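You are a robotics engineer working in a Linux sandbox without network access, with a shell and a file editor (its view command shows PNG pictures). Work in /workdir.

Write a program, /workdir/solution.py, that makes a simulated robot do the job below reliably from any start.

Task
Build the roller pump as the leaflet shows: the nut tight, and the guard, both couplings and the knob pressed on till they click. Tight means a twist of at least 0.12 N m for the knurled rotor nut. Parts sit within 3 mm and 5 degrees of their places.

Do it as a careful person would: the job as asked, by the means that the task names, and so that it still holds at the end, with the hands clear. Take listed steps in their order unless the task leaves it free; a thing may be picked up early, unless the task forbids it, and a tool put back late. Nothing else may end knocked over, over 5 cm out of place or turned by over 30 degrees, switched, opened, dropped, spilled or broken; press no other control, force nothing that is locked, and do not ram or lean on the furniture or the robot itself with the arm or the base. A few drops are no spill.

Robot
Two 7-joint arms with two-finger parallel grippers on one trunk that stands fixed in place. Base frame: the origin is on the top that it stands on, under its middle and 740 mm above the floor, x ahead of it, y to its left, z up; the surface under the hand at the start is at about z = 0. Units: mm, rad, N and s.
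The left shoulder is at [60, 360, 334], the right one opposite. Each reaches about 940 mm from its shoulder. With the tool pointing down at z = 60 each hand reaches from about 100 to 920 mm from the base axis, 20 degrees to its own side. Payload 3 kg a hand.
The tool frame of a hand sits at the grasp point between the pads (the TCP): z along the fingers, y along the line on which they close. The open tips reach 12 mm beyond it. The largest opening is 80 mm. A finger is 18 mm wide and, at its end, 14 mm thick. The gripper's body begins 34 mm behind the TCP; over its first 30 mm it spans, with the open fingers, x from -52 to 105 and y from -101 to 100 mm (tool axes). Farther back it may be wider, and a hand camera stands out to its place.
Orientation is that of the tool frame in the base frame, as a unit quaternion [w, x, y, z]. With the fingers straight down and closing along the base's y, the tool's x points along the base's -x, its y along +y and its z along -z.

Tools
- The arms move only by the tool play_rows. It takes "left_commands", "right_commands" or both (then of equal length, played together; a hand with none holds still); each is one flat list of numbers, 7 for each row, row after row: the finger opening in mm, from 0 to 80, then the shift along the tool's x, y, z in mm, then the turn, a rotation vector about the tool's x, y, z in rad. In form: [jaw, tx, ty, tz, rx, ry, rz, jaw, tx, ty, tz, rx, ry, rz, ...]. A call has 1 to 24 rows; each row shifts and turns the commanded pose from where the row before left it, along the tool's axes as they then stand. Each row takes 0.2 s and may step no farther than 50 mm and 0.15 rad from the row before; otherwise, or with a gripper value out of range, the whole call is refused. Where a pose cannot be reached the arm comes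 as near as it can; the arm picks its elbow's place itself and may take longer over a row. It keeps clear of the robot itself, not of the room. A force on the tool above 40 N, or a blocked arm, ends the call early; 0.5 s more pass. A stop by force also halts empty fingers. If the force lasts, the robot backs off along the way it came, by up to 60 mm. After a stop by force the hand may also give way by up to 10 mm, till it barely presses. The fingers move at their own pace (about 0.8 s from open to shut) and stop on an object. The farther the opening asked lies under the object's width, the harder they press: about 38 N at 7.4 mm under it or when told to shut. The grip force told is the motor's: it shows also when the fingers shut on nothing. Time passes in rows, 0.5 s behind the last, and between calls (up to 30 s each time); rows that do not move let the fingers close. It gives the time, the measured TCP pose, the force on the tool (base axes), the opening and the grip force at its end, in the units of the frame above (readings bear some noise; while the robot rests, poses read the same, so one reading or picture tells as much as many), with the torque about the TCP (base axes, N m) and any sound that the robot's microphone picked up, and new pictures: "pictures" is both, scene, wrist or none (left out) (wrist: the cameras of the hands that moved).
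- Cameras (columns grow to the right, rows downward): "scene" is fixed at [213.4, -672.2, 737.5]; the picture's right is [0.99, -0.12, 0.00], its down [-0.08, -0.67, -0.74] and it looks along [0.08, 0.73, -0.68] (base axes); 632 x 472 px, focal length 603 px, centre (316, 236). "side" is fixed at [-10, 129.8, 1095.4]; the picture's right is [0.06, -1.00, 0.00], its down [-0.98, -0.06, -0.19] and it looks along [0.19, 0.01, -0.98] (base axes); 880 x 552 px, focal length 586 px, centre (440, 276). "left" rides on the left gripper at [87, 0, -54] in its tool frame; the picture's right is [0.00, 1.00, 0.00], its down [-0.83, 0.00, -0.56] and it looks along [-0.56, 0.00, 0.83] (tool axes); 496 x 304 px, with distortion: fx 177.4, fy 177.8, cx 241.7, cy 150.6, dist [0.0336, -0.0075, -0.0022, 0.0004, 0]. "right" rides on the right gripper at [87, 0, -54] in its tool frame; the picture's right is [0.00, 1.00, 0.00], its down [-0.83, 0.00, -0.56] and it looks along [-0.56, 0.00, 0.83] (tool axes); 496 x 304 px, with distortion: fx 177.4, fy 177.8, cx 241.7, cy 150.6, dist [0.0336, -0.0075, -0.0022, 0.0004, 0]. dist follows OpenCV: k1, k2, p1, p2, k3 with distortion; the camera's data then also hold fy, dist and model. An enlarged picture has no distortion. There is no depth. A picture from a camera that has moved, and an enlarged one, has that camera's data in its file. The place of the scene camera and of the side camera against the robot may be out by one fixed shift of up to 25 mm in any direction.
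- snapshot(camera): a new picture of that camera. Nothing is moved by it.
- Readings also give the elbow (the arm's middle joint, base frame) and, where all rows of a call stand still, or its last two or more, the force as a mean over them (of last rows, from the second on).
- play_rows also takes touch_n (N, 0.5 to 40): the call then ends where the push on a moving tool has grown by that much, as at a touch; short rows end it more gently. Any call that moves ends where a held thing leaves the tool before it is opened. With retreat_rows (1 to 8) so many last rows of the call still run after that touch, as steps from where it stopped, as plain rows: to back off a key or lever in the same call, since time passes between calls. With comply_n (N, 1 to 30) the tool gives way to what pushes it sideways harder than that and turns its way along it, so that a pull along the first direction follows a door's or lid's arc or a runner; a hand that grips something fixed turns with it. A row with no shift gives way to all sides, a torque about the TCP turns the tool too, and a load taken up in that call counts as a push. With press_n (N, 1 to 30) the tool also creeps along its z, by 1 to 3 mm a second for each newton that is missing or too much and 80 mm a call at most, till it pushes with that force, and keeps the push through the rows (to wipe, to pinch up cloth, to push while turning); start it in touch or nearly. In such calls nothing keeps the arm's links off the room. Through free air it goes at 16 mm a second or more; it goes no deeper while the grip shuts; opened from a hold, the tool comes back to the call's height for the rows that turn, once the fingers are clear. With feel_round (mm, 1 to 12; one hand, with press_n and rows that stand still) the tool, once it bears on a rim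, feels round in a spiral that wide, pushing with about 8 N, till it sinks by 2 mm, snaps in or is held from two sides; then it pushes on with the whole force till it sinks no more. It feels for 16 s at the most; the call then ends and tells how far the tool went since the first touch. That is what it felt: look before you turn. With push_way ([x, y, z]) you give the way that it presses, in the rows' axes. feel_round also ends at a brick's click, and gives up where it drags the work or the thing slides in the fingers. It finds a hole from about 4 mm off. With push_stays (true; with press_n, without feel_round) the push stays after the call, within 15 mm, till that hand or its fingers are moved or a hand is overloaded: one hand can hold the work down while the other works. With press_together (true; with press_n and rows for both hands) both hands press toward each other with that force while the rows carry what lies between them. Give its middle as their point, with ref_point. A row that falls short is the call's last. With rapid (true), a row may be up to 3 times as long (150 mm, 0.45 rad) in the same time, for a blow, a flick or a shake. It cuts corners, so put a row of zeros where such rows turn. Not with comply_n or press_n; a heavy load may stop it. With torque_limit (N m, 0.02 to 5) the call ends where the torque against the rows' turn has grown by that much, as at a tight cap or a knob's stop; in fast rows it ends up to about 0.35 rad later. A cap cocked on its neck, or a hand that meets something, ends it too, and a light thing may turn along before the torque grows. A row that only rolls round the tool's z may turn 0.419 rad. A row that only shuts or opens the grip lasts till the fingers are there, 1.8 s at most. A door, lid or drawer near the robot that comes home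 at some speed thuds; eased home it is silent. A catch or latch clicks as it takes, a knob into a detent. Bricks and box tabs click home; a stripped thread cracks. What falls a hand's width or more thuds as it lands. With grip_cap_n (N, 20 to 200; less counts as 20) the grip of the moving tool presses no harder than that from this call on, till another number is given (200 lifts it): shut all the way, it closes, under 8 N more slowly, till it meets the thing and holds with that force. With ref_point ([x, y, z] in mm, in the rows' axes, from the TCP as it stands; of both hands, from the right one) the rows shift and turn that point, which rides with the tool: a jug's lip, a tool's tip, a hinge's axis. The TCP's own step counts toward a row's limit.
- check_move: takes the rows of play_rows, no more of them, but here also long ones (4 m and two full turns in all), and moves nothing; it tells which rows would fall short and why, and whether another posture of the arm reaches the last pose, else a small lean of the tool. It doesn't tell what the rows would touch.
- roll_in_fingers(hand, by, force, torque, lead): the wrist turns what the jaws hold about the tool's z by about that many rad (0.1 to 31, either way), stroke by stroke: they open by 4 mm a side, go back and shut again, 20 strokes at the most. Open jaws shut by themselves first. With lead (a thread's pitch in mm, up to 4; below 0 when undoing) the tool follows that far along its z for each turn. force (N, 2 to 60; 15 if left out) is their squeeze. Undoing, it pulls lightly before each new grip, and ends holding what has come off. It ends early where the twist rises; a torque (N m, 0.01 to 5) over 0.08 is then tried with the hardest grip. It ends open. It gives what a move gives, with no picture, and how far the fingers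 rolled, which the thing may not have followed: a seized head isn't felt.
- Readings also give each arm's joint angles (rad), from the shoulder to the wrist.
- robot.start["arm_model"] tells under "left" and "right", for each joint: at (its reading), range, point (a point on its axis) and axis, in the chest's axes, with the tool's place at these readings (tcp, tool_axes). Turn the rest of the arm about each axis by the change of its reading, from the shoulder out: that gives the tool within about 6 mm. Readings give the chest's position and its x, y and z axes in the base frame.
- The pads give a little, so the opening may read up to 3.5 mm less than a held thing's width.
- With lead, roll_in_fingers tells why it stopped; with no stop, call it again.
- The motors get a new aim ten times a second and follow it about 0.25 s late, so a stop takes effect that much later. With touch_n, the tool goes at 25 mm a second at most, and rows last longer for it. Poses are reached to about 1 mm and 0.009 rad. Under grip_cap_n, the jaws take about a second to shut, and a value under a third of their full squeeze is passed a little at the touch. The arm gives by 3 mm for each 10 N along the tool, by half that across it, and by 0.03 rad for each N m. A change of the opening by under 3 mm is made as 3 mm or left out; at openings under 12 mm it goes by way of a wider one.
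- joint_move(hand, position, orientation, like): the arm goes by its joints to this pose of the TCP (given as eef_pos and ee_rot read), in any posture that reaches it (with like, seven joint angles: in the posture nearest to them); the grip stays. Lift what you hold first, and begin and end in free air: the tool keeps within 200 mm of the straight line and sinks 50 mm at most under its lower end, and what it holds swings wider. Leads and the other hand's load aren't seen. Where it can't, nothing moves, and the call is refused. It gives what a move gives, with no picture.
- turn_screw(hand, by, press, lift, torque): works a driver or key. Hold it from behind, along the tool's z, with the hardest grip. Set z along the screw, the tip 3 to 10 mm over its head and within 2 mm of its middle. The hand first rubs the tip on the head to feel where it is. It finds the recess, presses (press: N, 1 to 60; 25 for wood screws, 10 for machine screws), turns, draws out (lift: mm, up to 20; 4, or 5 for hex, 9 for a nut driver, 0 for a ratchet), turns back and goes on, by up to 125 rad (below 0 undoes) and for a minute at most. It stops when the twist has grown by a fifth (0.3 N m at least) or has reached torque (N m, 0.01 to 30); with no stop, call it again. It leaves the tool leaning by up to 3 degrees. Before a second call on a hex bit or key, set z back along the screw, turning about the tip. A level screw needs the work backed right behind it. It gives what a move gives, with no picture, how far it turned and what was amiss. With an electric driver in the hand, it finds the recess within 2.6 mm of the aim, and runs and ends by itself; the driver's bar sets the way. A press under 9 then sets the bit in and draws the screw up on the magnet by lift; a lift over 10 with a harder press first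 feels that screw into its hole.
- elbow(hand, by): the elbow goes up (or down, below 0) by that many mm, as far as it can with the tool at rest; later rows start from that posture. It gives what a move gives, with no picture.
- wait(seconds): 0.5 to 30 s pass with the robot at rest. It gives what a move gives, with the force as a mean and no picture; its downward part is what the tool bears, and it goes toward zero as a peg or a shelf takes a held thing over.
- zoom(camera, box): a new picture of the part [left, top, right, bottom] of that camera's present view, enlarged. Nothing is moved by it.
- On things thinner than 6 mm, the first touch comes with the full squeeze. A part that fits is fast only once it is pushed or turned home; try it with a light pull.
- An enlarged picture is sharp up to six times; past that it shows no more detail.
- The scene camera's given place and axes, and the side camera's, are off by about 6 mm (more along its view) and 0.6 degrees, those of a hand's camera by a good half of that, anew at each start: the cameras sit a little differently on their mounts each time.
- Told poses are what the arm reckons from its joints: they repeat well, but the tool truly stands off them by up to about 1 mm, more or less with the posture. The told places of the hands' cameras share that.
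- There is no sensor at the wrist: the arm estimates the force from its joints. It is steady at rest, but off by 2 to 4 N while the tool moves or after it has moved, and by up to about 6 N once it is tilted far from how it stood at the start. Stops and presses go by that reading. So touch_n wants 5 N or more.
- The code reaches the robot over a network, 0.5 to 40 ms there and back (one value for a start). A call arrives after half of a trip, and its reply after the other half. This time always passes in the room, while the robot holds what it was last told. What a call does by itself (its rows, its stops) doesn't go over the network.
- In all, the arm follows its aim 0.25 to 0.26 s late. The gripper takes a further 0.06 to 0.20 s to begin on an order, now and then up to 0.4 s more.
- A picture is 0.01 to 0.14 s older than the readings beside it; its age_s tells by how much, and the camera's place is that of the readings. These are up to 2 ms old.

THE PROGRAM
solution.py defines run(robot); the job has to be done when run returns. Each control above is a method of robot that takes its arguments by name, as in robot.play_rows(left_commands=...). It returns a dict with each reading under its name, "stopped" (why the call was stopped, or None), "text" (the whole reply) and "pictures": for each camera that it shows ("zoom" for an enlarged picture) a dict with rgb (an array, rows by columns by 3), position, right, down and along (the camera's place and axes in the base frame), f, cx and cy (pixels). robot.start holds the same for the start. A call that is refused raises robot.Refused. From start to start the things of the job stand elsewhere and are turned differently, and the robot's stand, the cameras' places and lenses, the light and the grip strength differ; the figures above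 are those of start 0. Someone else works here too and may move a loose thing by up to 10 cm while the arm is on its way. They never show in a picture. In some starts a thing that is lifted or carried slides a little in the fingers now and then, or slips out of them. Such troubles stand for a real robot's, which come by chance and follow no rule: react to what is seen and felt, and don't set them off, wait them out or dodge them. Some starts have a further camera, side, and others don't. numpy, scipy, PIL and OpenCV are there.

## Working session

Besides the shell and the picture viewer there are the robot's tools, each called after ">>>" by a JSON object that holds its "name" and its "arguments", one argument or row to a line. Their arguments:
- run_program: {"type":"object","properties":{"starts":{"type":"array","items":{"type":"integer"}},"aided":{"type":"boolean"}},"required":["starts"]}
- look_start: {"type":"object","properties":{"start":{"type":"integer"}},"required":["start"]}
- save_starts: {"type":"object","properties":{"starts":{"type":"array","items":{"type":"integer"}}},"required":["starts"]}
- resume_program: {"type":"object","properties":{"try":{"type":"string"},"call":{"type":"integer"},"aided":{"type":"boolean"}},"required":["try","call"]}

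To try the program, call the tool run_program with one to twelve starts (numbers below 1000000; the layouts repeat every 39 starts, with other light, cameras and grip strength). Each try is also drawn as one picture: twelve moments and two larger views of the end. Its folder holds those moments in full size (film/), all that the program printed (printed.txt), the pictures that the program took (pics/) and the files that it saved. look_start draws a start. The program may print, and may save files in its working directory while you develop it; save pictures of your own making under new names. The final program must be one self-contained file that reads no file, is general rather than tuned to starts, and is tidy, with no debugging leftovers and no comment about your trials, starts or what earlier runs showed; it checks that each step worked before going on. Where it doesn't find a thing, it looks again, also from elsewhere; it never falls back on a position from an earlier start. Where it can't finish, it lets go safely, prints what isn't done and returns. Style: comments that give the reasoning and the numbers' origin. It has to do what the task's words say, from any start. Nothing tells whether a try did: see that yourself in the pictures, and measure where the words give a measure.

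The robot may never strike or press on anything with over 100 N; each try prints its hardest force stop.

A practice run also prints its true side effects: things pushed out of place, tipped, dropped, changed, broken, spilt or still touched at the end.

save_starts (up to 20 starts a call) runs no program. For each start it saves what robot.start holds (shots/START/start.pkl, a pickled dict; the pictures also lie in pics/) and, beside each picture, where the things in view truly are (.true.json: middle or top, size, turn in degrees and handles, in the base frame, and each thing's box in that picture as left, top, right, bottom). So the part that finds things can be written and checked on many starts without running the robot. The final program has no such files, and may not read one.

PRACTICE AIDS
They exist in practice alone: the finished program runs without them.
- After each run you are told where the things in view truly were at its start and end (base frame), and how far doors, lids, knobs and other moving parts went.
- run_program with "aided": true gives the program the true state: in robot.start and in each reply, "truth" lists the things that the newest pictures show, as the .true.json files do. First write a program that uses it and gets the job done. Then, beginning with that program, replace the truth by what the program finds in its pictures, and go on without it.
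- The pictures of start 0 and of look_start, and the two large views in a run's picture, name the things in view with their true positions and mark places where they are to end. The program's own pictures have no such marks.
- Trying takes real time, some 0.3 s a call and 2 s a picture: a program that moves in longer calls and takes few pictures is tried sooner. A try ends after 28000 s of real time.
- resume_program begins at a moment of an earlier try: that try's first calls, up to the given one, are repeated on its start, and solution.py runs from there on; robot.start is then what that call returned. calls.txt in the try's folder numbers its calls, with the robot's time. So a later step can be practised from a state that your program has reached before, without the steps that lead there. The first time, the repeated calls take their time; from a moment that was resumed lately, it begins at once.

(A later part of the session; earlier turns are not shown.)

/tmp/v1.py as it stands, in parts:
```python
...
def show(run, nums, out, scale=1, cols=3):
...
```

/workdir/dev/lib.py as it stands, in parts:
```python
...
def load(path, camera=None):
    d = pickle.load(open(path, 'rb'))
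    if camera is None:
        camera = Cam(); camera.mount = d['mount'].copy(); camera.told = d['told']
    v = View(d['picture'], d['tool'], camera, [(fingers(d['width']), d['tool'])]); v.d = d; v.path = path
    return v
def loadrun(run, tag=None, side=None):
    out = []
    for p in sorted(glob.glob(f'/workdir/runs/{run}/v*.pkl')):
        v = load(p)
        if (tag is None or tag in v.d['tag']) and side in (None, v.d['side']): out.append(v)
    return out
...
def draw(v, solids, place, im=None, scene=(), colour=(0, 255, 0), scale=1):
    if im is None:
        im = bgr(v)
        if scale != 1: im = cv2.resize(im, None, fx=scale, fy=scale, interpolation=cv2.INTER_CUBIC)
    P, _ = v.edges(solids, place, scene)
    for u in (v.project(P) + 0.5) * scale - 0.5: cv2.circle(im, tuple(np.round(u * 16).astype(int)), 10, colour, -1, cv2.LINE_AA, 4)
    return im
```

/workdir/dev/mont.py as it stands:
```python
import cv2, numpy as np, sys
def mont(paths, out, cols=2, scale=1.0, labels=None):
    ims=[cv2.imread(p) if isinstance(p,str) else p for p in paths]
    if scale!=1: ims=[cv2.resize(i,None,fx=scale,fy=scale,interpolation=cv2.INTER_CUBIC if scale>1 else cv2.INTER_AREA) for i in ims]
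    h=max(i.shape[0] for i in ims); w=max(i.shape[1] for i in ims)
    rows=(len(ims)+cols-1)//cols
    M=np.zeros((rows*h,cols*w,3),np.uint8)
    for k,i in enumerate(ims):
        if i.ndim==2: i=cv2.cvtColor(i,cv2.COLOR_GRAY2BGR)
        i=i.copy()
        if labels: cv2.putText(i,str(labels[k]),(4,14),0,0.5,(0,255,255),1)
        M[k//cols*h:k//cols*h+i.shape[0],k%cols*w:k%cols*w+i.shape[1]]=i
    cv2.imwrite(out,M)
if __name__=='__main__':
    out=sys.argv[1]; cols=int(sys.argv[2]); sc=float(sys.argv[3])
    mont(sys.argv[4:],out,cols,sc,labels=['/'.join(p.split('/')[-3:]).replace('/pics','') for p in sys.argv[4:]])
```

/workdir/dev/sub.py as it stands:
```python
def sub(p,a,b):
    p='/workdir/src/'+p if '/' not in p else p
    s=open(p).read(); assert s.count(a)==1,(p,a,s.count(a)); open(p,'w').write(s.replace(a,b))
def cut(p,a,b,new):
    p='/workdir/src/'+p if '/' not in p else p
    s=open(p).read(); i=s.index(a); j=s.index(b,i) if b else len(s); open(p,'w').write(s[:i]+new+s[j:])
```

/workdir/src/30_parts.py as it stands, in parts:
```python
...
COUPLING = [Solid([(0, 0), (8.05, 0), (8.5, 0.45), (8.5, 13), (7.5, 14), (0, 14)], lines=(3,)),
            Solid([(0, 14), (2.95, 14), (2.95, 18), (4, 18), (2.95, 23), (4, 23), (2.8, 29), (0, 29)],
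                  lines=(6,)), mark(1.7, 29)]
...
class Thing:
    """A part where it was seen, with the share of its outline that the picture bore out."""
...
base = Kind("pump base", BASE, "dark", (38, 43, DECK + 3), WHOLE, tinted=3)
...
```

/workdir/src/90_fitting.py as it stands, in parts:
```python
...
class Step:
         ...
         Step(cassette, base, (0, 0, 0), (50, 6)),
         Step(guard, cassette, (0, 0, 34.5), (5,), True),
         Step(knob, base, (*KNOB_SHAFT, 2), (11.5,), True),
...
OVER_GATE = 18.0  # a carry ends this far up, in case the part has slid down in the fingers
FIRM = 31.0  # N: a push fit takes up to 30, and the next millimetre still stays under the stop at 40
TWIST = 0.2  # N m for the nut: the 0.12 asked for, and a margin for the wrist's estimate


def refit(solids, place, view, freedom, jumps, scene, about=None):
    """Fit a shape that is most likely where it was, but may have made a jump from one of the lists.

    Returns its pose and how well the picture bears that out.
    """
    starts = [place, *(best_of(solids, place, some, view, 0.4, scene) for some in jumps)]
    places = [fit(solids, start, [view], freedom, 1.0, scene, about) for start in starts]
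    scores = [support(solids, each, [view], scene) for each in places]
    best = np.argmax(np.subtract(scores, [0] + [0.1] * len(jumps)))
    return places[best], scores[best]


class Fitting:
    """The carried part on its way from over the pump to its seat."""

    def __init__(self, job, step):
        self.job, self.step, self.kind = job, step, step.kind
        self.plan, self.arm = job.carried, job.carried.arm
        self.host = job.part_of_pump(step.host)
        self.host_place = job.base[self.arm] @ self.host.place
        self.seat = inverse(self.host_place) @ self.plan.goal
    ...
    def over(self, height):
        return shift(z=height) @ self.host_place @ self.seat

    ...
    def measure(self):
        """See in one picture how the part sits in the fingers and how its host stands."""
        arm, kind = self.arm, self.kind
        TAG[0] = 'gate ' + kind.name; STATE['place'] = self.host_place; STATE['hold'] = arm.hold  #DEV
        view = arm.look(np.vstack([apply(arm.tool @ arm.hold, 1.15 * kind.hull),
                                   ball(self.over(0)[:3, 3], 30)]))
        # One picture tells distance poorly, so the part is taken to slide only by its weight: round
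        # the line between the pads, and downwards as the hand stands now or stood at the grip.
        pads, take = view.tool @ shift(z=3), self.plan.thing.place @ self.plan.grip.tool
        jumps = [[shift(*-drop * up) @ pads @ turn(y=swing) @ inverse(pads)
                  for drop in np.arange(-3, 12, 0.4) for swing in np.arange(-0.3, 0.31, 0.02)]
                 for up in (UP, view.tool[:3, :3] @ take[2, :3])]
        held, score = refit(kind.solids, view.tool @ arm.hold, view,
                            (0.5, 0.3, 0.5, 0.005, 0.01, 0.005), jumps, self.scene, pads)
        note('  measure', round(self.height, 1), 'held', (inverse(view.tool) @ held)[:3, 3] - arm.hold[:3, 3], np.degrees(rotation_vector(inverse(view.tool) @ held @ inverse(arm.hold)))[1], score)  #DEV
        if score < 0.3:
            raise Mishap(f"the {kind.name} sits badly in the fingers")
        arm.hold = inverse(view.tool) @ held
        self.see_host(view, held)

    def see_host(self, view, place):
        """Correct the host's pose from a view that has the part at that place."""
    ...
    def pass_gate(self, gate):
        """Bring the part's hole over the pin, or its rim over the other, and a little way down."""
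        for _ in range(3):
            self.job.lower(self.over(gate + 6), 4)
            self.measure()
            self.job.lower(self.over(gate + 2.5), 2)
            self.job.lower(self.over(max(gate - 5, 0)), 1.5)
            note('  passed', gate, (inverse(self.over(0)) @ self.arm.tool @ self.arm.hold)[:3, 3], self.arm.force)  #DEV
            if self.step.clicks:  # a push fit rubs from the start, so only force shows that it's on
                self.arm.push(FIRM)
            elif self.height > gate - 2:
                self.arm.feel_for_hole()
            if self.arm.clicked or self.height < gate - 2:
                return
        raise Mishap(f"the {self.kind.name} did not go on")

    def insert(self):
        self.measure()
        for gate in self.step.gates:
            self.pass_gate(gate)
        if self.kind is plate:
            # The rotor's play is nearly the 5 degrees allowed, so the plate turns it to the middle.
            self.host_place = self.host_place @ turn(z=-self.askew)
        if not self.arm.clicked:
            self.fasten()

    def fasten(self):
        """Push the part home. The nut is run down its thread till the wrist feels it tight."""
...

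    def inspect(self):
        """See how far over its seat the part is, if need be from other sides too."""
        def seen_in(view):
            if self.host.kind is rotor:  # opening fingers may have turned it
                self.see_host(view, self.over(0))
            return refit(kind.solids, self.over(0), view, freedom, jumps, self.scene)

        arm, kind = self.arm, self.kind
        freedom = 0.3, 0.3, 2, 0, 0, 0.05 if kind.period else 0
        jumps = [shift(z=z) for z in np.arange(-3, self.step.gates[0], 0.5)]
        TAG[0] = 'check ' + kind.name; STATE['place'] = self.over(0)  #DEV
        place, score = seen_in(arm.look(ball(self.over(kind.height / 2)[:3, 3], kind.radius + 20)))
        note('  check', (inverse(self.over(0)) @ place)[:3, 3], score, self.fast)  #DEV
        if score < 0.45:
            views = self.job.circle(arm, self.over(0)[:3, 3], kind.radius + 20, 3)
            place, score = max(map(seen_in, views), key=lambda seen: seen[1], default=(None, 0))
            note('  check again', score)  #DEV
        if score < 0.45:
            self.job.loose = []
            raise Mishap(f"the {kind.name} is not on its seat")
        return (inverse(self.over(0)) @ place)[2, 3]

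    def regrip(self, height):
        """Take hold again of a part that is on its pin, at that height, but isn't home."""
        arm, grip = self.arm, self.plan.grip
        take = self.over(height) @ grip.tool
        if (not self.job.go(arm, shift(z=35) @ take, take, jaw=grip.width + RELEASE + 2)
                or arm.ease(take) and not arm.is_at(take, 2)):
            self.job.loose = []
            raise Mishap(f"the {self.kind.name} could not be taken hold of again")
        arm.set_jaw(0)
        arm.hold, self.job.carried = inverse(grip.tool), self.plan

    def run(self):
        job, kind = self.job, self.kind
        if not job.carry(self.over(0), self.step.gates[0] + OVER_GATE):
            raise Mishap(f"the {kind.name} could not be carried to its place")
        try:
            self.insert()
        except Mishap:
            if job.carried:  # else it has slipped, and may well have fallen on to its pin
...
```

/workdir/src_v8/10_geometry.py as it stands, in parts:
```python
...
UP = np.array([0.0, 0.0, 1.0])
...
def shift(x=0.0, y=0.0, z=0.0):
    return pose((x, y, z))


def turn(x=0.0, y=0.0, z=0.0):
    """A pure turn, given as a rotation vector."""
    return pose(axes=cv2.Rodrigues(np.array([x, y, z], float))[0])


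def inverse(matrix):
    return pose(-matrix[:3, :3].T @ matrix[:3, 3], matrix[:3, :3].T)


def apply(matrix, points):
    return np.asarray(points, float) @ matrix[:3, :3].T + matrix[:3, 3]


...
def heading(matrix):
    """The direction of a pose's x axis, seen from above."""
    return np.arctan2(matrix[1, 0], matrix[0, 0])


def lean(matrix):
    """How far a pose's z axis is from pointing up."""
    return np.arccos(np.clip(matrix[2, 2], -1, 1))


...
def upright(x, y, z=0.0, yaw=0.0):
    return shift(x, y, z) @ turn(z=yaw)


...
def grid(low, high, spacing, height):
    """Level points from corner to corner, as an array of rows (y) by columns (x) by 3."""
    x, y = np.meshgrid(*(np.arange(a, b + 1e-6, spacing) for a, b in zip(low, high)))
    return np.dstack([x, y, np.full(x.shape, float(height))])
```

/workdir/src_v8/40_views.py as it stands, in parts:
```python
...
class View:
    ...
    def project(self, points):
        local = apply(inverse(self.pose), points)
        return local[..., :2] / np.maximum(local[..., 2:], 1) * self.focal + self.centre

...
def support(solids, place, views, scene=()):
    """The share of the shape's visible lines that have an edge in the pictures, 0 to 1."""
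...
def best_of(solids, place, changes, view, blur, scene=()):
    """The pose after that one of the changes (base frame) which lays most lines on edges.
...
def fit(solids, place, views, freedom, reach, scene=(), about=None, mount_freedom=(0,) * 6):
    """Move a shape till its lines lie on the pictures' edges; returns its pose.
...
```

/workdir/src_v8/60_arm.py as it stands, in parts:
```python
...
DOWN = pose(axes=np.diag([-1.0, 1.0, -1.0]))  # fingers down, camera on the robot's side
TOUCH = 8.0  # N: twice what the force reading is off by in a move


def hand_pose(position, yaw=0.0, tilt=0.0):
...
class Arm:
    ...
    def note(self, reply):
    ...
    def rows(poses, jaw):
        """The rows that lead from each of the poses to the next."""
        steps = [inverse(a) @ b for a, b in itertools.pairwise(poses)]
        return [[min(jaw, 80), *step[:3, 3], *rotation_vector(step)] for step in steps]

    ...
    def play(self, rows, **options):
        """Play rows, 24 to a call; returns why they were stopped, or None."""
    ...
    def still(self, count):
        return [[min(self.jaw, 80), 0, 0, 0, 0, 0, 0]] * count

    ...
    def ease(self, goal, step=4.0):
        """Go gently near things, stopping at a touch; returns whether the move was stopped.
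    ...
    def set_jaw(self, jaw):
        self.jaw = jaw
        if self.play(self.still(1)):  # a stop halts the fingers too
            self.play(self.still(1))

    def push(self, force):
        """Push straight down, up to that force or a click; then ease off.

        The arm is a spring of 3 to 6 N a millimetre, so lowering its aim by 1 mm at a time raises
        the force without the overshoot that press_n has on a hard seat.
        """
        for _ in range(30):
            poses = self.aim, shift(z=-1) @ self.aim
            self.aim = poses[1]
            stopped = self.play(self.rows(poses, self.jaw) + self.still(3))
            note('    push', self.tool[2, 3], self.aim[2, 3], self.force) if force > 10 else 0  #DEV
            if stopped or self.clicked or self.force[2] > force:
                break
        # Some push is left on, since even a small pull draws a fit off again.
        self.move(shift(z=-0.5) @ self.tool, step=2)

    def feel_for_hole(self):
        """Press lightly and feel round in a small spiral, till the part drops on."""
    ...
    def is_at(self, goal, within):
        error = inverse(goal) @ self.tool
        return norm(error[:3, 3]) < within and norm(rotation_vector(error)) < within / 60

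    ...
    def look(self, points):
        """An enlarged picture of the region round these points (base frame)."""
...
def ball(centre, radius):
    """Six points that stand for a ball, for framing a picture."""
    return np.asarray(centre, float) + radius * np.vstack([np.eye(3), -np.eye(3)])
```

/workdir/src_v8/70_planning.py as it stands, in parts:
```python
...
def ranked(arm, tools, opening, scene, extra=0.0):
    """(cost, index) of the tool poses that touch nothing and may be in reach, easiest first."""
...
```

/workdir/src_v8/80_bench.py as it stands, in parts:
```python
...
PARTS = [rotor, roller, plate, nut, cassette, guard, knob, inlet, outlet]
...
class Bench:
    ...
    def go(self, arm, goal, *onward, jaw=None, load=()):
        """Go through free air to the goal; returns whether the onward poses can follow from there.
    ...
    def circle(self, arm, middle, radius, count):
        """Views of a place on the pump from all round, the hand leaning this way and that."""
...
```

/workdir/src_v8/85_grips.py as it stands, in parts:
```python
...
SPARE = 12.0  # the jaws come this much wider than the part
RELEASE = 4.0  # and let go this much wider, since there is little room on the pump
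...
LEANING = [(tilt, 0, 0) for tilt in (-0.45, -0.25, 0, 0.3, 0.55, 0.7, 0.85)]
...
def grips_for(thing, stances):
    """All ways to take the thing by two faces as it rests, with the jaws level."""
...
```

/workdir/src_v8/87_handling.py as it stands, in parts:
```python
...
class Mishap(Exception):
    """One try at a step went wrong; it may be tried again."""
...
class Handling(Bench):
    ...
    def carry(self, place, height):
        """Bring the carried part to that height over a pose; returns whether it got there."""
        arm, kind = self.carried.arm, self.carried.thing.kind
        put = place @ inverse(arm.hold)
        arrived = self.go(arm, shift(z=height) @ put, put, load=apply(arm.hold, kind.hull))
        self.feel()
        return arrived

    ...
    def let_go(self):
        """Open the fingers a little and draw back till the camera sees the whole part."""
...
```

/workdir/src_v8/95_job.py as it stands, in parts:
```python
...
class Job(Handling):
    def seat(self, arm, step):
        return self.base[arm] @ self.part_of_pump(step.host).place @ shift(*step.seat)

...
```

```bash
cd /workdir && export OMP_NUM_THREADS=1 && cat > /tmp/e2.py <<'E'
exec(open('dev/sub.py').read())
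cut('60_arm.py','    def push(self, force):','        # Some push is left on','''    def push(self, force, depth=30):
        """Push straight down, up to that force or by that many mm; then ease off.

        The arm is a spring of 3 to 6 N a millimetre, so lowering its aim by 1 mm at a time raises
        the force without the overshoot that press_n has on a hard seat.
        """
        for _ in range(depth):
            poses = self.aim, shift(z=-1) @ self.aim
            self.aim = poses[1]
            stopped = self.play(self.rows(poses, self.jaw) + self.still(3))
            note('    push', self.tool[2, 3], self.aim[2, 3], self.force) if force > 10 else 0  #DEV
            if stopped or self.force[2] > (SEATED if self.clicked else force):
                break
''')
sub('60_arm.py','''TOUCH = 8.0  # N: twice what the force reading is off by in a move
''','''TOUCH = 8.0  # N: twice what the force reading is off by in a move
SEATED = 19.0  # N: twice the friction that is left in a push fit after its click
''')
f='90_fitting.py'
sub(f,'''TWIST = 0.2 ''','''THREAD = 6.6  # how far over its seat the nut rests on the start of the thread
TWIST = 0.2 ''')
cut(f,'def refit(','class Fitting','''def refit(solids, place, view, freedom, jumps, scene, about=None):
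    """Fit a shape that is most likely where it was, but may have made a jump from one of the lists.

    Each list is less likely than the one before. Returns the pose and how well it is borne out.
    """
    starts = [place, *(best_of(solids, place, some, view, 0.4, scene) for some in jumps)]
    places = [fit(solids, start, [view], freedom, 1.0, scene, about) for start in starts]
    scores = [support(solids, each, [view], scene) for each in places]
    best = np.argmax(scores - 0.05 * np.arange(len(scores)))
    return places[best], scores[best]


''')
cut(f,'        # One picture tells distance poorly','        held, score = refit','''        # One picture tells distance poorly, so the part is taken to slide only by its weight:
        # downwards as the hand stands now or stood at the grip, and round the line between the pads.
        pads, take = view.tool @ shift(z=3), self.plan.thing.place @ self.plan.grip.tool
        drops = np.arange(-3, 12, 0.4)
        jumps = [[shift(*-drop * up) for drop in drops] for up in (UP, view.tool[:3, :3] @ take[2, :3])]
        jumps.append([shift(z=-drop) @ pads @ turn(y=swing) @ inverse(pads)
                      for drop in drops for swing in np.arange(-0.3, 0.31, 0.02)])
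''')
sub(f,'''            elif self.height > gate - 2:
                self.arm.feel_for_hole()
''','''            elif self.height > gate - 3.5:  # under a light push, the bevels may lead it on
                self.arm.push(1.5 * TOUCH, 6)
                if self.height > gate - 3.5:
                    self.arm.feel_for_hole()
''')
sub(f,'''        if not self.arm.clicked:
            self.fasten()
''','''        if self.kind is nut:  # taken anew once it has settled, it is in line with the wrist's axis
            self.job.let_go()
            self.regrip(self.over(THREAD))
        if not self.arm.clicked:
            self.fasten()
''')
cut(f,'    def inspect(self):',None,'''    def inspect(self):
        """See the part's pose on its pin, if need be from other sides too."""
        def seen_in(view):
            if self.host.kind is rotor:  # opening fingers may have turned it
                self.see_host(view, self.over(0))
            return refit(kind.solids, self.over(0), view, freedom, jumps, self.scene)

        arm, kind, gate = self.arm, self.kind, self.step.gates[0]
        freedom = 0.3, 0.3, 2, *[0.02 * self.step.clicks] * 2, 0.05 if kind.period else 0
        jumps = [[shift(z=z) for z in np.arange(-3, gate, 0.5)]]
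        if self.step.clicks:  # a push fit may jam askew about the tip of its pin
            tip, slants = shift(*self.over(gate)[:3, 3]), grid((-0.3, -0.3), (0.3, 0.3), 0.05, 0)
            jumps.append([tip @ turn(*slant) @ inverse(tip) @ rise
                          for slant in slants.reshape(-1, 3) for rise in jumps[0][::2]])
        TAG[0] = 'check ' + kind.name; STATE['place'] = self.over(0)  #DEV
        place, score = seen_in(arm.look(ball(self.over(kind.height / 2)[:3, 3], kind.radius + 20)))
        note('  check', (inverse(self.over(0)) @ place)[:3, 3], np.degrees(lean(place)), score, self.fast)  #DEV
        if score < 0.45:
            views = self.job.circle(arm, self.over(0)[:3, 3], kind.radius + 20, 3)
            place, score = max(map(seen_in, views), key=lambda seen: seen[1], default=(None, 0))
            note('  check again', score)  #DEV
        if score < 0.45 and not arm.clicked:
            self.job.loose = []
            raise Mishap(f"the {kind.name} is not on its seat")
        return place if score >= 0.45 else self.over(0)

    def regrip(self, place):
        """Take hold again of a part that is on its pin, in that pose, but isn't home."""
        arm, grips, spare = self.arm, [self.plan.grip], RELEASE + 2
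        thing = Thing(self.kind, self.over(place[2, 3] - self.over(0)[2, 3]))
        if lean(place) > ASKEW:
            grips, spare = grips_for(thing, LEANING), SPARE
        takes = np.array([thing.place @ grip.tool for grip in grips])
        # The pads set a leaning part straight only along the line on which they close.
        left = np.abs(np.cross(takes[:, :3, 1], place[:3, 2])[:, 2])
        for _, i in ranked(arm, takes, grips[0].width + spare, self.scene,
                           [grip.cost for grip in grips] + 60 * left)[:4] or [(0, 0)]:
            if self.job.go(arm, shift(z=35) @ takes[i], takes[i], jaw=grips[i].width + spare):
                if not arm.ease(takes[i]) or arm.is_at(takes[i], 2):
                    arm.set_jaw(0)
                    self.plan.grip = grips[i]
                    arm.hold, self.job.carried = inverse(grips[i].tool), self.plan
                    return
        self.job.loose = []
        raise Mishap(f"the {self.kind.name} could not be taken hold of again")

    def run(self):
        job, kind = self.job, self.kind
        if not job.carry(self.over(0), self.step.gates[0] + OVER_GATE):
            raise Mishap(f"the {kind.name} could not be carried to its place")
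        try:
            self.insert()
        except Mishap:
            if job.carried:  # else it has slipped, and may well have fallen on to its pin
                raise
        for tries_left in (2, 1, 0):
            job.let_go()
            place = self.inspect()
            if self.fast and place[2, 3] < self.over(2.5)[2, 3] and lean(place) < ASKEW:
                break
            print(f"The {kind.name} is not home.")
            if tries_left:
                self.regrip(place)
                self.fasten()
            elif not self.arm.clicked:  # one that has clicked doesn't stand in the way of the rest
                job.loose = []
                raise Mishap(f"the {kind.name} would not go home")
        if self.host.kind is rotor:
            yaw = heading(inverse(job.base[self.arm]) @ self.host_place)
            self.host.place = upright(*self.host.place[:3, 3], yaw)
        job.built.append(Thing(kind, self.host.place @ self.seat))
''')
sub(f,'''FIRM = 31.0''','''ASKEW = 0.07  # rad: the 5 degrees allowed, less what a picture may be off by
FIRM = 31.0''')
E
python3 /tmp/e2.py && cat > /tmp/t25.py <<'E'
exec(open('/workdir/dev/lib.py').read())
kinds={k.name:k for k in PARTS}; gates={'guard':5,'knob':11.5,'inlet coupling':8.4,'outlet coupling':8.4}
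for run in sorted(glob.glob('runs/04[78]_*')):
    out=[]
    for v in loadrun(run[5:],'check'):
        name=v.d['tag'][6:]
        if name not in gates: continue
        kind=kinds[name]; gate=gates[name]; P=v.d['place']
        freedom=0.3,0.3,2,0.02,0.02,0
        jumps=[[shift(z=z) for z in np.arange(-3,gate,0.5)]]
        tip,slants=shift(*P[:3,3]+gate*UP),grid((-0.3,-0.3),(0.3,0.3),0.05,0)
        jumps.append([tip@turn(*s)@inverse(tip)@r for s in slants.reshape(-1,3) for r in jumps[0][::2]])
        t=time.time(); Q,s=refit(kind.solids,P,v,freedom,jumps,[])
        out.append('%s %s z%.1f l%.1f s%.2f'%(v.path[-7:-4],name[:3],Q[2,3]-P[2,3],np.degrees(lean(Q)),s))
    print(run[14:],*out,'%.1fs'%(time.time()-t),sep=' | ')
E
python3 /tmp/t25.py
```

```text
55 | 104 gua z1.6 l0.6 s0.73 | 109 kno z-0.2 l0.4 s0.81 | 126 out z1.1 l6.1 s0.78 | 143 inl z0.2 l0.4 s0.66 | 0.1s
64 | 106 gua z0.6 l1.1 s0.50 | 123 kno z-0.2 l0.5 s0.86 | 140 out z1.2 l0.1 s0.82 | 169 inl z1.5 l0.6 s0.65 | 0.1s
49 | 116 gua z1.1 l0.4 s0.92 | 121 kno z-0.3 l0.1 s0.79 | 138 out z0.8 l0.7 s0.77 | 155 inl z1.9 l0.5 s0.82 | 0.1s
52 | 070 gua z1.4 l0.4 s0.76 | 075 kno z0.1 l0.7 s0.83 | 080 out z0.1 l0.2 s0.71 | 085 inl z0.2 l0.1 s0.67 | 0.1s
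56 | 082 gua z1.4 l0.8 s0.69 | 087 kno z-0.2 l0.5 s0.86 | 104 out z-1.5 l6.5 s0.54 | 105 out z1.1 l8.2 s0.50 | 106 out z4.0 l6.4 s0.59 | 107 out z0.2 l6.3 s0.61 | 0.1s
60 | 094 gua z1.1 l0.2 s0.94 | 099 kno z-0.1 l0.2 s0.85 | 104 out z-0.1 l0.3 s0.79 | 133 inl z0.4 l0.1 s0.71 | 0.1s
61 | 106 gua z1.1 l0.3 s0.86 | 111 kno z-0.1 l0.5 s0.86 | 116 out z0.1 l0.6 s0.71 | 121 inl z7.3 l16.7 s0.44 | 122 inl z6.9 l18.2 s0.62 | 123 inl z8.5 l20.6 s0.43 | 124 inl z5.7 l24.3 s0.24 | 0.1s
63 | 094 gua z0.7 l0.2 s0.92 | 099 kno z-0.2 l0.2 s0.87 | 104 out z0.8 l0.6 s0.80 | 109 inl z0.3 l0.3 s0.68 | 0.1s
65 | 082 gua z0.8 l0.2 s0.92 | 087 kno z0.1 l0.3 s0.80 | 092 out z0.7 l0.3 s0.89 | 097 inl z2.2 l0.5 s0.82 | 0.1s
66 | 070 gua z0.2 l0.4 s0.92 | 075 kno z0.0 l0.3 s0.83 | 080 out z-0.7 l0.4 s0.76 | 097 inl z2.4 l0.1 s0.84 | 0.1s
67 | 070 gua z0.4 l0.1 s0.90 | 075 kno z-0.5 l0.7 s0.76 | 080 out z1.4 l0.3 s0.83 | 110 inl z1.1 l0.1 s0.78 | 0.1s
68 | 070 gua z1.3 l0.5 s0.92 | 087 kno z-0.1 l0.2 s0.85 | 092 out z1.1 l0.5 s0.79 | 121 inl z-0.2 l0.3 s0.68 | 0.1s
```

```bash
cd /workdir && ls runs/047_start55 | grep -v -E "^v[0-9]+|state" ; ls runs/047_start55/film | head -30; grep -rl "tilt" runs/047_start55 --include=*.json --include=*.txt | head
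```

```text
calls.txt
film
film.png
log.txt
pics
printed.txt
solution.py
trace.txt
00_0s.png
01_34s.png
02_74s.png
03_98s.png
04_171s.png
05_243s.png
06_344s.png
07_475s.png
08_735s.png
09_861s.png
10_1008s.png
11_1136s.png
```

```bash
cd /workdir && export OMP_NUM_THREADS=1 && cat runs/047_start55/printed.txt | tail -5 | cut -c1-1500; cat > /tmp/t26.py <<'E'
exec(open('/workdir/dev/lib.py').read())
ims=[]
for run,n in (('047_start55',126),('048_start56',104),('048_start56',107),('048_start61',122)):
    v=load(f'runs/{run}/v{n:03d}.pkl'); kind=outlet; gate=8.4; P=v.d['place']
    freedom=0.3,0.3,2,0.02,0.02,0
    jumps=[[shift(z=z) for z in np.arange(-3,gate,0.5)]]
    tip,slants=shift(*P[:3,3]+gate*UP),grid((-0.3,-0.3),(0.3,0.3),0.05,0)
    jumps.append([tip@turn(*s)@inverse(tip)@r for s in slants.reshape(-1,3) for r in jumps[0][::2]])
    Q,s=refit(kind.solids,P,v,freedom,jumps,[]); Q0,s0=refit(kind.solids,P,v,freedom,jumps[:1],[]); print(s,s0)
    u=v.project(apply(Q,(0,0,14)))
    ims.append(np.vstack([cv2.resize(cv2.getRectSubPix(im,(160,200),tuple(map(float,u))),None,fx=2,fy=2,interpolation=cv2.INTER_CUBIC) for im in (draw(v,COUPLING,Q0),draw(v,COUPLING,Q))]))
cv2.imwrite('/tmp/show.png',np.hstack(ims))
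E
python3 /tmp/t26.py
```

```text
Trying again: the outlet coupling could not be reached.
Trying again: the outlet coupling could not be reached.
Trying again: the outlet coupling could not be reached.
Trying again: the outlet coupling could not be reached.
Trying again: the outlet coupling could not be reached.
0.7832274683358825 0.5508314670939932
0.5404583699551799 0.31363405076529405
0.607345302046997 0.357562086552261
0.6181122755091278 0.1722130147867353
```

View /tmp/show.png

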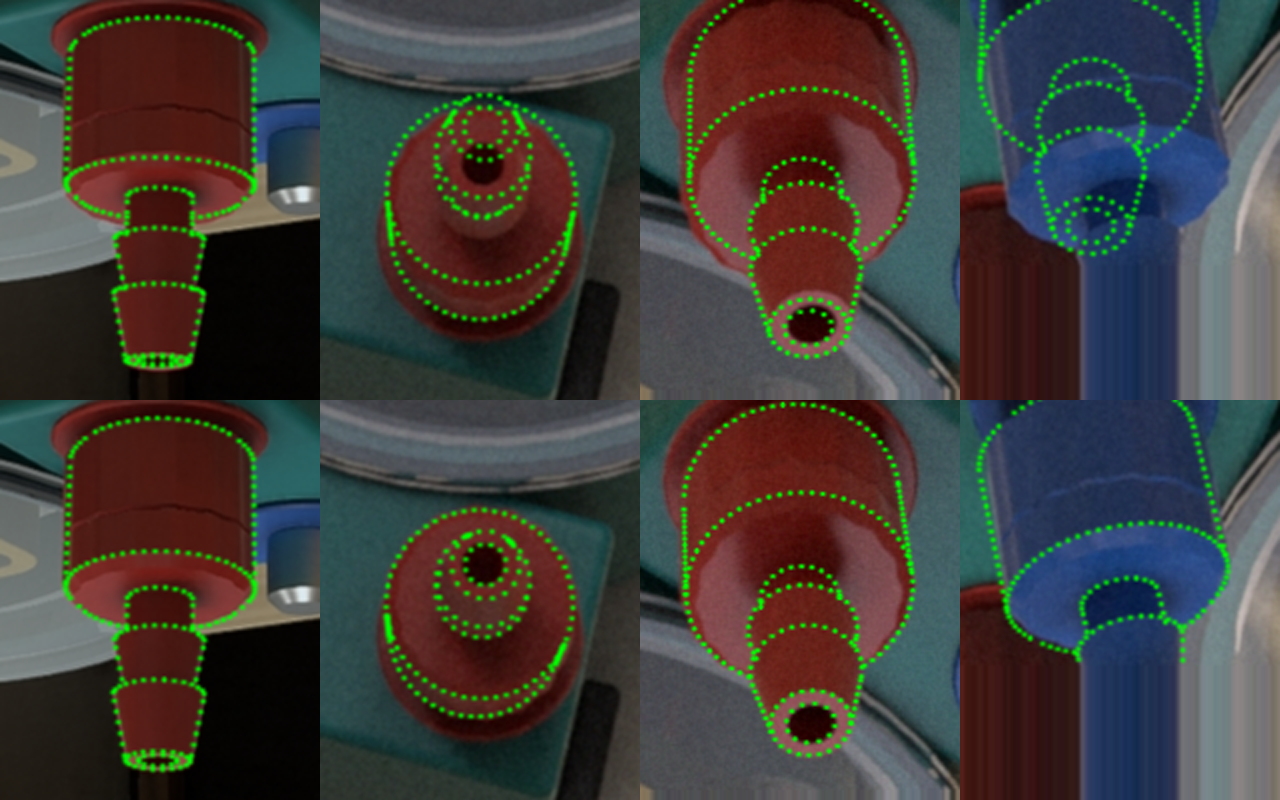

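```bash
cd /workdir && export OMP_NUM_THREADS=1
python3 dev/build.py dev && python3 dev/mock.py 0 | tail -3; awk '/\] outlet/,0' runs/047_start55/log.txt | grep -v -E "push" | cut -c1-200 | head -50
```

```text
Stopped, since the pump's base was not found. Not fitted: rotor, roller, roller, roller, roller, plate, nut, cassette, guard, knob, outlet coupling, inlet coupling.
mock ok 15
[1027s v109] outlet coupling
[1027s v109]   plan left 7.75 13.41 [ 168.84 -285.27    8.3 ] [240.28  10.76  86.55] 17 0.45 1.12
[1028s v109]    swing right 0.00 0.00 2
[1036s v109]    go left [ 185.44 -276.27   91.64] 5.65 ('swing', array([ 0.93,  0.66,  0.4 ,  1.89,  0.37,  0.58, -1.7 ]))
[1036s v109]    swing left 92.52 128.36 2
[1039s v109]    hop off [-0.08  0.01  0.08 -0.01 -0.02  0.    0.01]
[1042s v109]   MISHAP the outlet coupling could not be reached
[1044s v109] outlet coupling
[1044s v109]   plan left 11.75 17.41 [ 168.84 -285.27    8.3 ] [240.28  10.76  86.55] 17 0.45 1.12
[1047s v109]    go left [ 185.44 -276.27   91.64] 5.65 ('swing', array([ 0.93,  0.66,  0.4 ,  1.89,  0.37,  0.58, -1.7 ]))
[1047s v109]    swing left 68.68 128.36 1
[1051s v109]   MISHAP the outlet coupling could not be reached
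[1052s v109] outlet coupling
[1053s v109]   plan left 15.75 21.41 [ 168.84 -285.27    8.3 ] [240.28  10.76  86.55] 17 0.45 1.12
[1055s v109]    go left [ 185.44 -276.27   91.64] 5.65 ('swing', array([ 0.93,  0.66,  0.4 ,  1.89,  0.37,  0.58, -1.7 ]))
[1055s v109]    swing left 69.56 128.36 1
[1060s v109]   MISHAP the outlet coupling could not be reached
[1061s v109] outlet coupling
[1061s v109]   plan left 19.75 25.41 [ 168.84 -285.27    8.3 ] [240.28  10.76  86.55] 17 0.45 1.12
[1064s v109]    go left [ 185.44 -276.27   91.64] 5.65 ('swing', array([ 0.93,  0.66,  0.4 ,  1.89,  0.37,  0.58, -1.7 ]))
[1064s v109]    swing left 68.76 128.36 1
[1067s v109]   MISHAP the outlet coupling could not be reached
[1069s v109] outlet coupling
[1069s v109]   plan left 23.75 29.41 [ 168.84 -285.27    8.3 ] [240.28  10.76  86.55] 17 0.45 1.12
[1072s v109]    go left [ 185.44 -276.27   91.64] 5.65 ('swing', array([ 0.93,  0.66,  0.4 ,  1.89,  0.37,  0.58, -1.7 ]))
[1072s v109]    swing left 68.71 128.36 1
[1076s v109]   MISHAP the outlet coupling could not be reached
[1077s v109] outlet coupling
[1077s v109]   plan left 27.75 33.41 [ 168.84 -285.27    8.3 ] [240.28  10.76  86.55] 17 0.45 1.12
[1079s v109]    go left [ 185.44 -276.27   91.64] 5.65 ('swing', array([ 0.93,  0.66,  0.4 ,  1.89,  0.37,  0.58, -1.7 ]))
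[1079s v109]    swing left 68.96 128.36 1
[1083s v109]   MISHAP the outlet coupling could not be reached
[1084s v109] outlet coupling
[1084s v109]   plan none 3
[1084s v109]   plan none 3
[1087s v109]   plan right 8.49 12.14 [ 168.84 -285.27    8.3 ] [ 419.66 -302.71    8.69] 17 3.00 1.00
[1087s v109]    swing left 69.22 0.00 5
[1096s v109]    go right [ 202.6  -266.98   78.77] 3.23 rows
[1102s v110]   hover [ 0.32 -1.51  0.  ] 0.69
[1107s v110]     #577 play_rows [169.4, -286.0, 19.3] stop 3 (right hand): touch
[1107s v111]   down [-0.2   0.12 -0.46] [0.71, 0.68] [-0.16  0.57  0.05]
[1108s v111]   gripped 15.90 [-0.53  0.65  0.78  2.77 -0.59  1.09  0.51]
[1110s v111]    go right [ 420.07 -287.47   80.15] 0.42 rows
[1122s v111] outlet coupling
[1122s v111]    swing right 149.33 0.00 2
[1128s v111]    go left [410. 230. 420.] 0.02 rows
[1133s v116]    swing left 0.00 0.00 2
[1137s v116]    go right [ 410. -230.  420.] 0.02 rows
[1144s v121] loose out422,-287L:0.58 inl191,-55L:0.51
[1144s v121]   plan right 5.02 6.04 [ 421.92 -287.17    8.3 ] [240.54  10.94  86.76] 17 0.85 0.72
```

>>> {"name": "run_program", "arguments": {
  "starts": [56,61,63]
}}

```text
start 56: the program ran to its end; ended at 976 s after 622 calls; force stops 0; side effects: none; picture: runs/049_start56/film.png
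truly, at the start (base frame, mm): pump rotor middle [240.0, 307.0, 16.0], turned -176.0 degrees; nylon roller middle [434.0, 144.0, 9.0], turned 57.0 degrees; nylon roller middle [480.0, 264.0, 9.0], turned 120.0 degrees; nylon roller middle [423.0, 208.0, 9.0], turned 179.0 degrees; nylon roller middle [328.0, -117.0, 9.0], turned 102.0 degrees; rotor plate middle [332.0, 151.0, 4.0], turned -38.0 degrees; hose cassette middle [380.0, 7.0, 25.0], turned 94.0 degrees; knurled rotor nut middle [180.0, 166.0, 7.0], turned 47.0 degrees; rotor guard middle [208.0, -182.0, 12.0], turned 56.0 degrees; inlet coupling middle [318.0, -178.0, 9.0], turned -148.0 degrees; outlet coupling middle [401.0, -143.0, 9.0], turned -76.0 degrees; speed knob middle [336.0, -261.0, 9.0], turned -171.0 degrees; pump leaflet middle [569.0, 0.0, 133.0], turned -90.0 degrees; thumb nut middle [310.0, 505.0, 9.0], turned 90.0 degrees; reading knob middle [385.0, 590.0, 9.0], turned 90.0 degrees; thumb nut middle [310.0, 570.0, 9.0], turned 90.0 degrees
truly, at the end (base frame, mm): pump rotor middle [225.0, 22.0, 64.0], turned 90.0 degrees; nylon roller middle [242.0, 39.0, 65.0], turned -82.0 degrees; nylon roller middle [209.0, 5.0, 65.0], turned -9.0 degrees; nylon roller middle [242.0, 6.0, 65.0], turned -31.0 degrees; nylon roller middle [208.0, 39.0, 65.0], turned -15.0 degrees; rotor plate middle [226.0, 23.0, 78.0], turned 0.0 degrees; hose cassette middle [225.0, 8.0, 71.0], turned -90.0 degrees; knurled rotor nut middle [225.0, 22.0, 90.0], turned 18.0 degrees; rotor guard middle [225.0, 21.0, 93.0], turned 57.0 degrees; inlet coupling middle [210.0, -40.0, 102.0], turned -123.0 degrees; outlet coupling middle [241.0, -40.0, 102.0], turned -34.0 degrees; speed knob middle [189.0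, -72.0, 57.0], turned -156.0 degrees; filtered sample flask middle [240.0, -755.0, 9.0], turned -95.0 degrees; meter chassis middle [225.0, 800.0, 32.0], turned -90.0 degrees; pond sample flask middle [140.0, -755.0, 9.0], turned -86.0 degrees; meter cover middle [355.0, 800.0, 23.0], turned -90.0 degrees
truly, parts that move: white sample box inner wall turns from 90 (shut) to 0 (open) degrees: -0 at the start, -0 to -0 on the way, -0 at the end; white sample box wall top turns from 90 (shut) to 0 (open) degrees: -0 at the start, -0 to -0 on the way, -0 at the end

start 61: the program ran to its end; ended at 770 s after 481 calls; force stops 0; side effects: none; picture: runs/049_start61/film.png
truly, at the start (base frame, mm): pump rotor middle [129.0, 128.0, 16.0], turned 14.0 degrees; nylon roller middle [300.0, 288.0, 9.0], turned 57.0 degrees; nylon roller middle [289.0, 338.0, 9.0], turned -64.0 degrees; nylon roller middle [354.0, 305.0, 9.0], turned 22.0 degrees; nylon roller middle [397.0, 34.0, 9.0], turned -46.0 degrees; rotor plate middle [430.0, 411.0, 4.0], turned 40.0 degrees; hose cassette middle [401.0, 187.0, 25.0], turned 97.0 degrees; knurled rotor nut middle [238.0, 361.0, 7.0], turned -89.0 degrees; rotor guard middle [115.0, -119.0, 12.0], turned -179.0 degrees; inlet coupling middle [391.0, -306.0, 9.0], turned -171.0 degrees; outlet coupling middle [378.0, -28.0, 9.0], turned -45.0 degrees; speed knob middle [361.0, -97.0, 9.0], turned -126.0 degrees; pump leaflet middle [622.0, 34.0, 133.0], turned -91.0 degrees; thumb nut middle [360.0, 555.0, 9.0], turned 90.0 degrees; reading knob middle [435.0, 640.0, 9.0], turned 90.0 degrees; thumb nut middle [360.0, 620.0, 9.0], turned 90.0 degrees
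truly, at the end (base frame, mm): pump rotor middle [275.0, 72.0, 64.0], turned -91.0 degrees; nylon roller middle [292.0, 89.0, 65.0], turned 177.0 degrees; nylon roller middle [258.0, 56.0, 65.0], turned -125.0 degrees; nylon roller middle [259.0, 89.0, 65.0], turned -113.0 degrees; nylon roller middle [291.0, 55.0, 65.0], turned -108.0 degrees; rotor plate middle [275.0, 72.0, 78.0], turned -2.0 degrees; hose cassette middle [275.0, 58.0, 71.0], turned -90.0 degrees; knurled rotor nut middle [275.0, 72.0, 90.0], turned -134.0 degrees; rotor guard middle [275.0, 71.0, 93.0], turned -179.0 degrees; inlet coupling middle [259.0, 10.0, 101.0], turned -147.0 degrees; outlet coupling middle [290.0, 10.0, 101.0], turned -28.0 degrees; speed knob middle [239.0, -22.0, 57.0], turned -111.0 degrees; pond sample flask middle [190.0, -705.0, 9.0], turned -86.0 degrees; filtered sample flask middle [290.0, -705.0, 9.0], turned -95.0 degrees; white sample box inner wall middle [240.0, -832.0, 2.0], turned to -0.0 degrees (shut 90.0, open 0.0); main board middle [275.0, 675.0, 25.0], turned -90.0 degrees
truly, parts that move: white sample box inner wall turns from 90 (shut) to 0 (open) degrees: -0 at the start, -0 to -0 on the way, -0 at the end; white sample box wall top turns from 90 (shut) to 0 (open) degrees: -0 at the start, -0 to -0 on the way, -0 at the end; white sample box right front ear turns from 90 (shut) to 0 (open) degrees: -0 at the start, -0 to -0 on the way, -0 at the end

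start 63: the program ran to its end; ended at 947 s after 605 calls; force stops 0; side effects: none; picture: runs/049_start63/film.png
truly, at the start (base frame, mm): pump rotor middle [135.0, 185.0, 16.0], turned -165.0 degrees; nylon roller middle [289.0, 125.0, 9.0], turned 17.0 degrees; nylon roller middle [281.0, 232.0, 9.0], turned 31.0 degrees; nylon roller middle [209.0, 124.0, 9.0], turned 100.0 degrees; nylon roller middle [236.0, 82.0, 9.0], turned -64.0 degrees; rotor plate middle [374.0, 75.0, 4.0], turned -20.0 degrees; hose cassette middle [395.0, -64.0, 25.0], turned -89.0 degrees; knurled rotor nut middle [194.0, 330.0, 7.0], turned -84.0 degrees; rotor guard middle [340.0, -201.0, 12.0], turned 80.0 degrees; inlet coupling middle [363.0, -379.0, 9.0], turned 77.0 degrees; outlet coupling middle [262.0, -353.0, 9.0], turned -27.0 degrees; speed knob middle [420.0, -295.0, 9.0], turned -103.0 degrees; pump leaflet middle [563.0, -61.0, 133.0], turned -90.0 degrees
truly, at the end (base frame, mm): pump rotor middle [225.0, -28.0, 64.0], turned 180.0 degrees; nylon roller middle [208.0, -44.0, 65.0], turned -45.0 degrees; nylon roller middle [241.0, -44.0, 65.0], turned 61.0 degrees; nylon roller middle [208.0, -11.0, 65.0], turned -34.0 degrees; nylon roller middle [241.0, -11.0, 65.0], turned -113.0 degrees; rotor plate middle [225.0, -27.0, 78.0], turned 90.0 degrees; hose cassette middle [225.0, -42.0, 71.0], turned -90.0 degrees; knurled rotor nut middle [225.0, -28.0, 90.0], turned -175.0 degrees; rotor guard middle [225.0, -29.0, 93.0], turned 64.0 degrees; inlet coupling middle [210.0, -90.0, 101.0], turned -149.0 degrees; outlet coupling middle [241.0, -90.0, 102.0], turned -30.0 degrees; speed knob middle [189.0, -122.0, 57.0], turned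 -73.0 degrees; filtered sample flask middle [240.0, -805.0, 9.0], turned -95.0 degrees; meter cover middle [355.0, 750.0, 23.0], turned -90.0 degrees; pond sample flask middle [140.0, -805.0, 9.0], turned -86.0 degrees; main board middle [225.0, 575.0, 25.0], turned -90.0 degrees
truly, parts that move: white sample box inner wall turns from 90 (shut) to 0 (open) degrees: -0 at the start, -0 to -0 on the way, -0 at the end
Trying again: the roller was not between the fingers.
```

```bash
cd /workdir && cat > dev/brief.sh <<'E'
#!/bin/bash
# dev/brief.sh RUN : checks, mishaps, stops per start
for d in runs/$1_*; do echo "== $d"; grep -E "check|MISHAP|limit|leant|pop|blocked|thud|left the tool" $d/log.txt | sed -E 's/^\[[0-9]*s (v[0-9]*)\] */\1 /' | awk '/check \[/{gsub(/[\[\]]/,""); printf "[z%s l%s s%s] ", $5,$6,$7; next} {print "\n" substr($0,1,170)}'; echo; done
E
chmod +x dev/brief.sh; dev/brief.sh 049; for s in 56 61 63; do awk '/\] nut/,/\] cassette/' runs/049_start$s/log.txt | grep -E "host|passed|pressed|rolled \[|first touch" | cut -c1-110 | sed 's/^\[[0-9]*s v[0-9]*\] *//'; done; grep -B12 -A3 "not between" runs/049_start63/log.txt | cut -c1-170
```

```text
== runs/049_start56
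[z0.06 l0.02 s0.84] [z0.61 l0.02 s0.90] [z0.89 l0.02 s0.76] [z0.69 l0.02 s0.78] [z0.07 l0.02 s0.51] [z-0.89 l0.02 s0.89] [z0.38 l0.02 s0.73] [z0.73 l0.02 s0.86] [z1.36 l1.09 s0.46] [z0.02 l0.69 s0.82] [z-0.03 l0.38 s0.81] [z1.46 l0.56 s0.58] 
== runs/049_start61
[z0.11 l0.05 s0.85] [z1.06 l0.05 s0.84] [z0.61 l0.05 s0.83] [z1.07 l0.05 s0.84] [z0.54 l0.05 s0.85] [z-0.15 l0.06 s0.89] [z0.41 l0.05 s0.75] [z0.02 l0.05 s0.85] [z2.26 l0.71 s0.68] [z-0.23 l0.42 s0.85] [z-0.24 l0.37 s0.77] [z-0.08 l0.04 s0.76] 
== runs/049_start63
[z-0.08 l0.02 s0.86] 
v30 MISHAP the roller was not between the fingers
[z0.4 l0.02 s0.75] [z1.04 l0.02 s0.87] [z0.54 l0.02 s0.85] [z0.48 l0.02 s0.93] [z0.09 l0.02 s0.98] [z1.08 l0.02 s0.74] [z-0.41 l0.03 s0.86] [z1.06 l0.27 s0.91] [z-0.06 l0.31 s0.89] [z0.07 l0.64 s0.77] [z-0.2 l0.39 s0.71] 
host [0.09 0.22 0.09] 0.00 0.00 0.96
host [ 0.03 -0.18  0.02] 0.00 0.00 0.97
passed 12.10 [-0.19 -0.52  6.59] [-0.7  1.   0.2]
pressed [-0.4   0.01  6.39] [-1.9 -3.   8.1]
rolled [ 0.1  -0.34  2.69] 36.20 [0.08, 0.31, 0.14]
rolled [-0.08 -0.41 -1.31] 37.00 [0.12, -0.18, 0.14]
rolled [-0.03 -0.33 -2.21] 36.90 [-0.01, 0.05, 0.05]
host [0.17 0.1  0.03] 0.00 0.00 0.95
host [-0.03 -0.04  0.01] -0.00 -0.00 0.95
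passed 12.10 [ 0.2  -0.06  7.06] [-0.8  2.3  1.1]
pressed [-0.72  0.41  6.02] [-2.8 -1.8  5. ]
rolled [-0.25 -0.02  3.02] 37.10 [-0.07, 0.3, -0.07]
rolled [-0.51 -0.3   1.02] 36.80 [-0.24, 0.16, -0.05]
rolled [-0.51 -0.35  0.02] 35.80 [-0.43, 0.17, -0.02]
host [ 0.33 -0.17 -0.08] 0.00 0.00 0.97
host [ 0.07  0.05 -0.01] 0.00 0.00 0.94
passed 12.10 [-0.17 -0.07  7.22] [-1.1 -1.5  0. ]
pressed [-0.44  0.24  6.38] [-0.6 -1.1  4.6]
rolled [-0.04 -0.09  1.98] 35.70 [0.15, -0.1, -0.04]
rolled [-0.64 -0.16 -0.42] 35.70 [0.15, 0.08, 0.01]
rolled [ 0.2   0.1  -1.12] 36.00 [-0.04, 0.08, 0.02]
[171s v27]   measure 29.30 held [-0.08  0.01 -0.06] -0.08 0.84
[171s v27]   host [0.21 0.03 0.06] 0.00 -0.00 0.89
[174s v27]   passed 23.50 [ 0.25  0.18 18.44] [-0.6 -1.8  1.7]
[185s v27]   pressed [ 0.15  0.47 -0.06] [-0.5 -1.   1.6]
[190s v28]   check [ 0.14  0.05 -0.08] 0.02 0.86 True
[190s v28] roller
[190s v28]   plan right 4.75 4.75 [236.78  81.73   9.  ] [242.27 -10.68  55.82] 20 0.00 0.00
[190s v28]    swing left 0.00 0.00 1
[193s v28]    go right [236.78  81.73  95.  ] 0.00 rows
[199s v29]   hover [-0.05  0.29  0.  ] 0.79
[204s v30]   down [0.15 0.27 0.48] [0.81, 0.02] [ 0.2  0.2 -0.5]
[205s v30]   gripped 0.00 [ 1.18  0.48  0.01  2.43 -0.02  0.24 -2.98]
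[206s v30]   MISHAP the roller was not between the fingers
[207s v30] roller
[207s v30]    swing right 144.30 0.00 5
[220s v30]    go left [410. 230. 420.] 0.02 rows
```

```bash
cd /workdir && export OMP_NUM_THREADS=1 && python3 - <<'E'
exec(open('dev/sub.py').read())
sub('90_fitting.py','Step(guard, cassette, (0, 0, 34.5), (5,), True)','Step(guard, cassette, (0, 0, 35.2), (4.3,), True)')
E
python3 dev/build.py dev && python3 dev/mock.py 0 | tail -1; rm -rf src_v9; cp -r src src_v9
```

```text
mock ok 15
```

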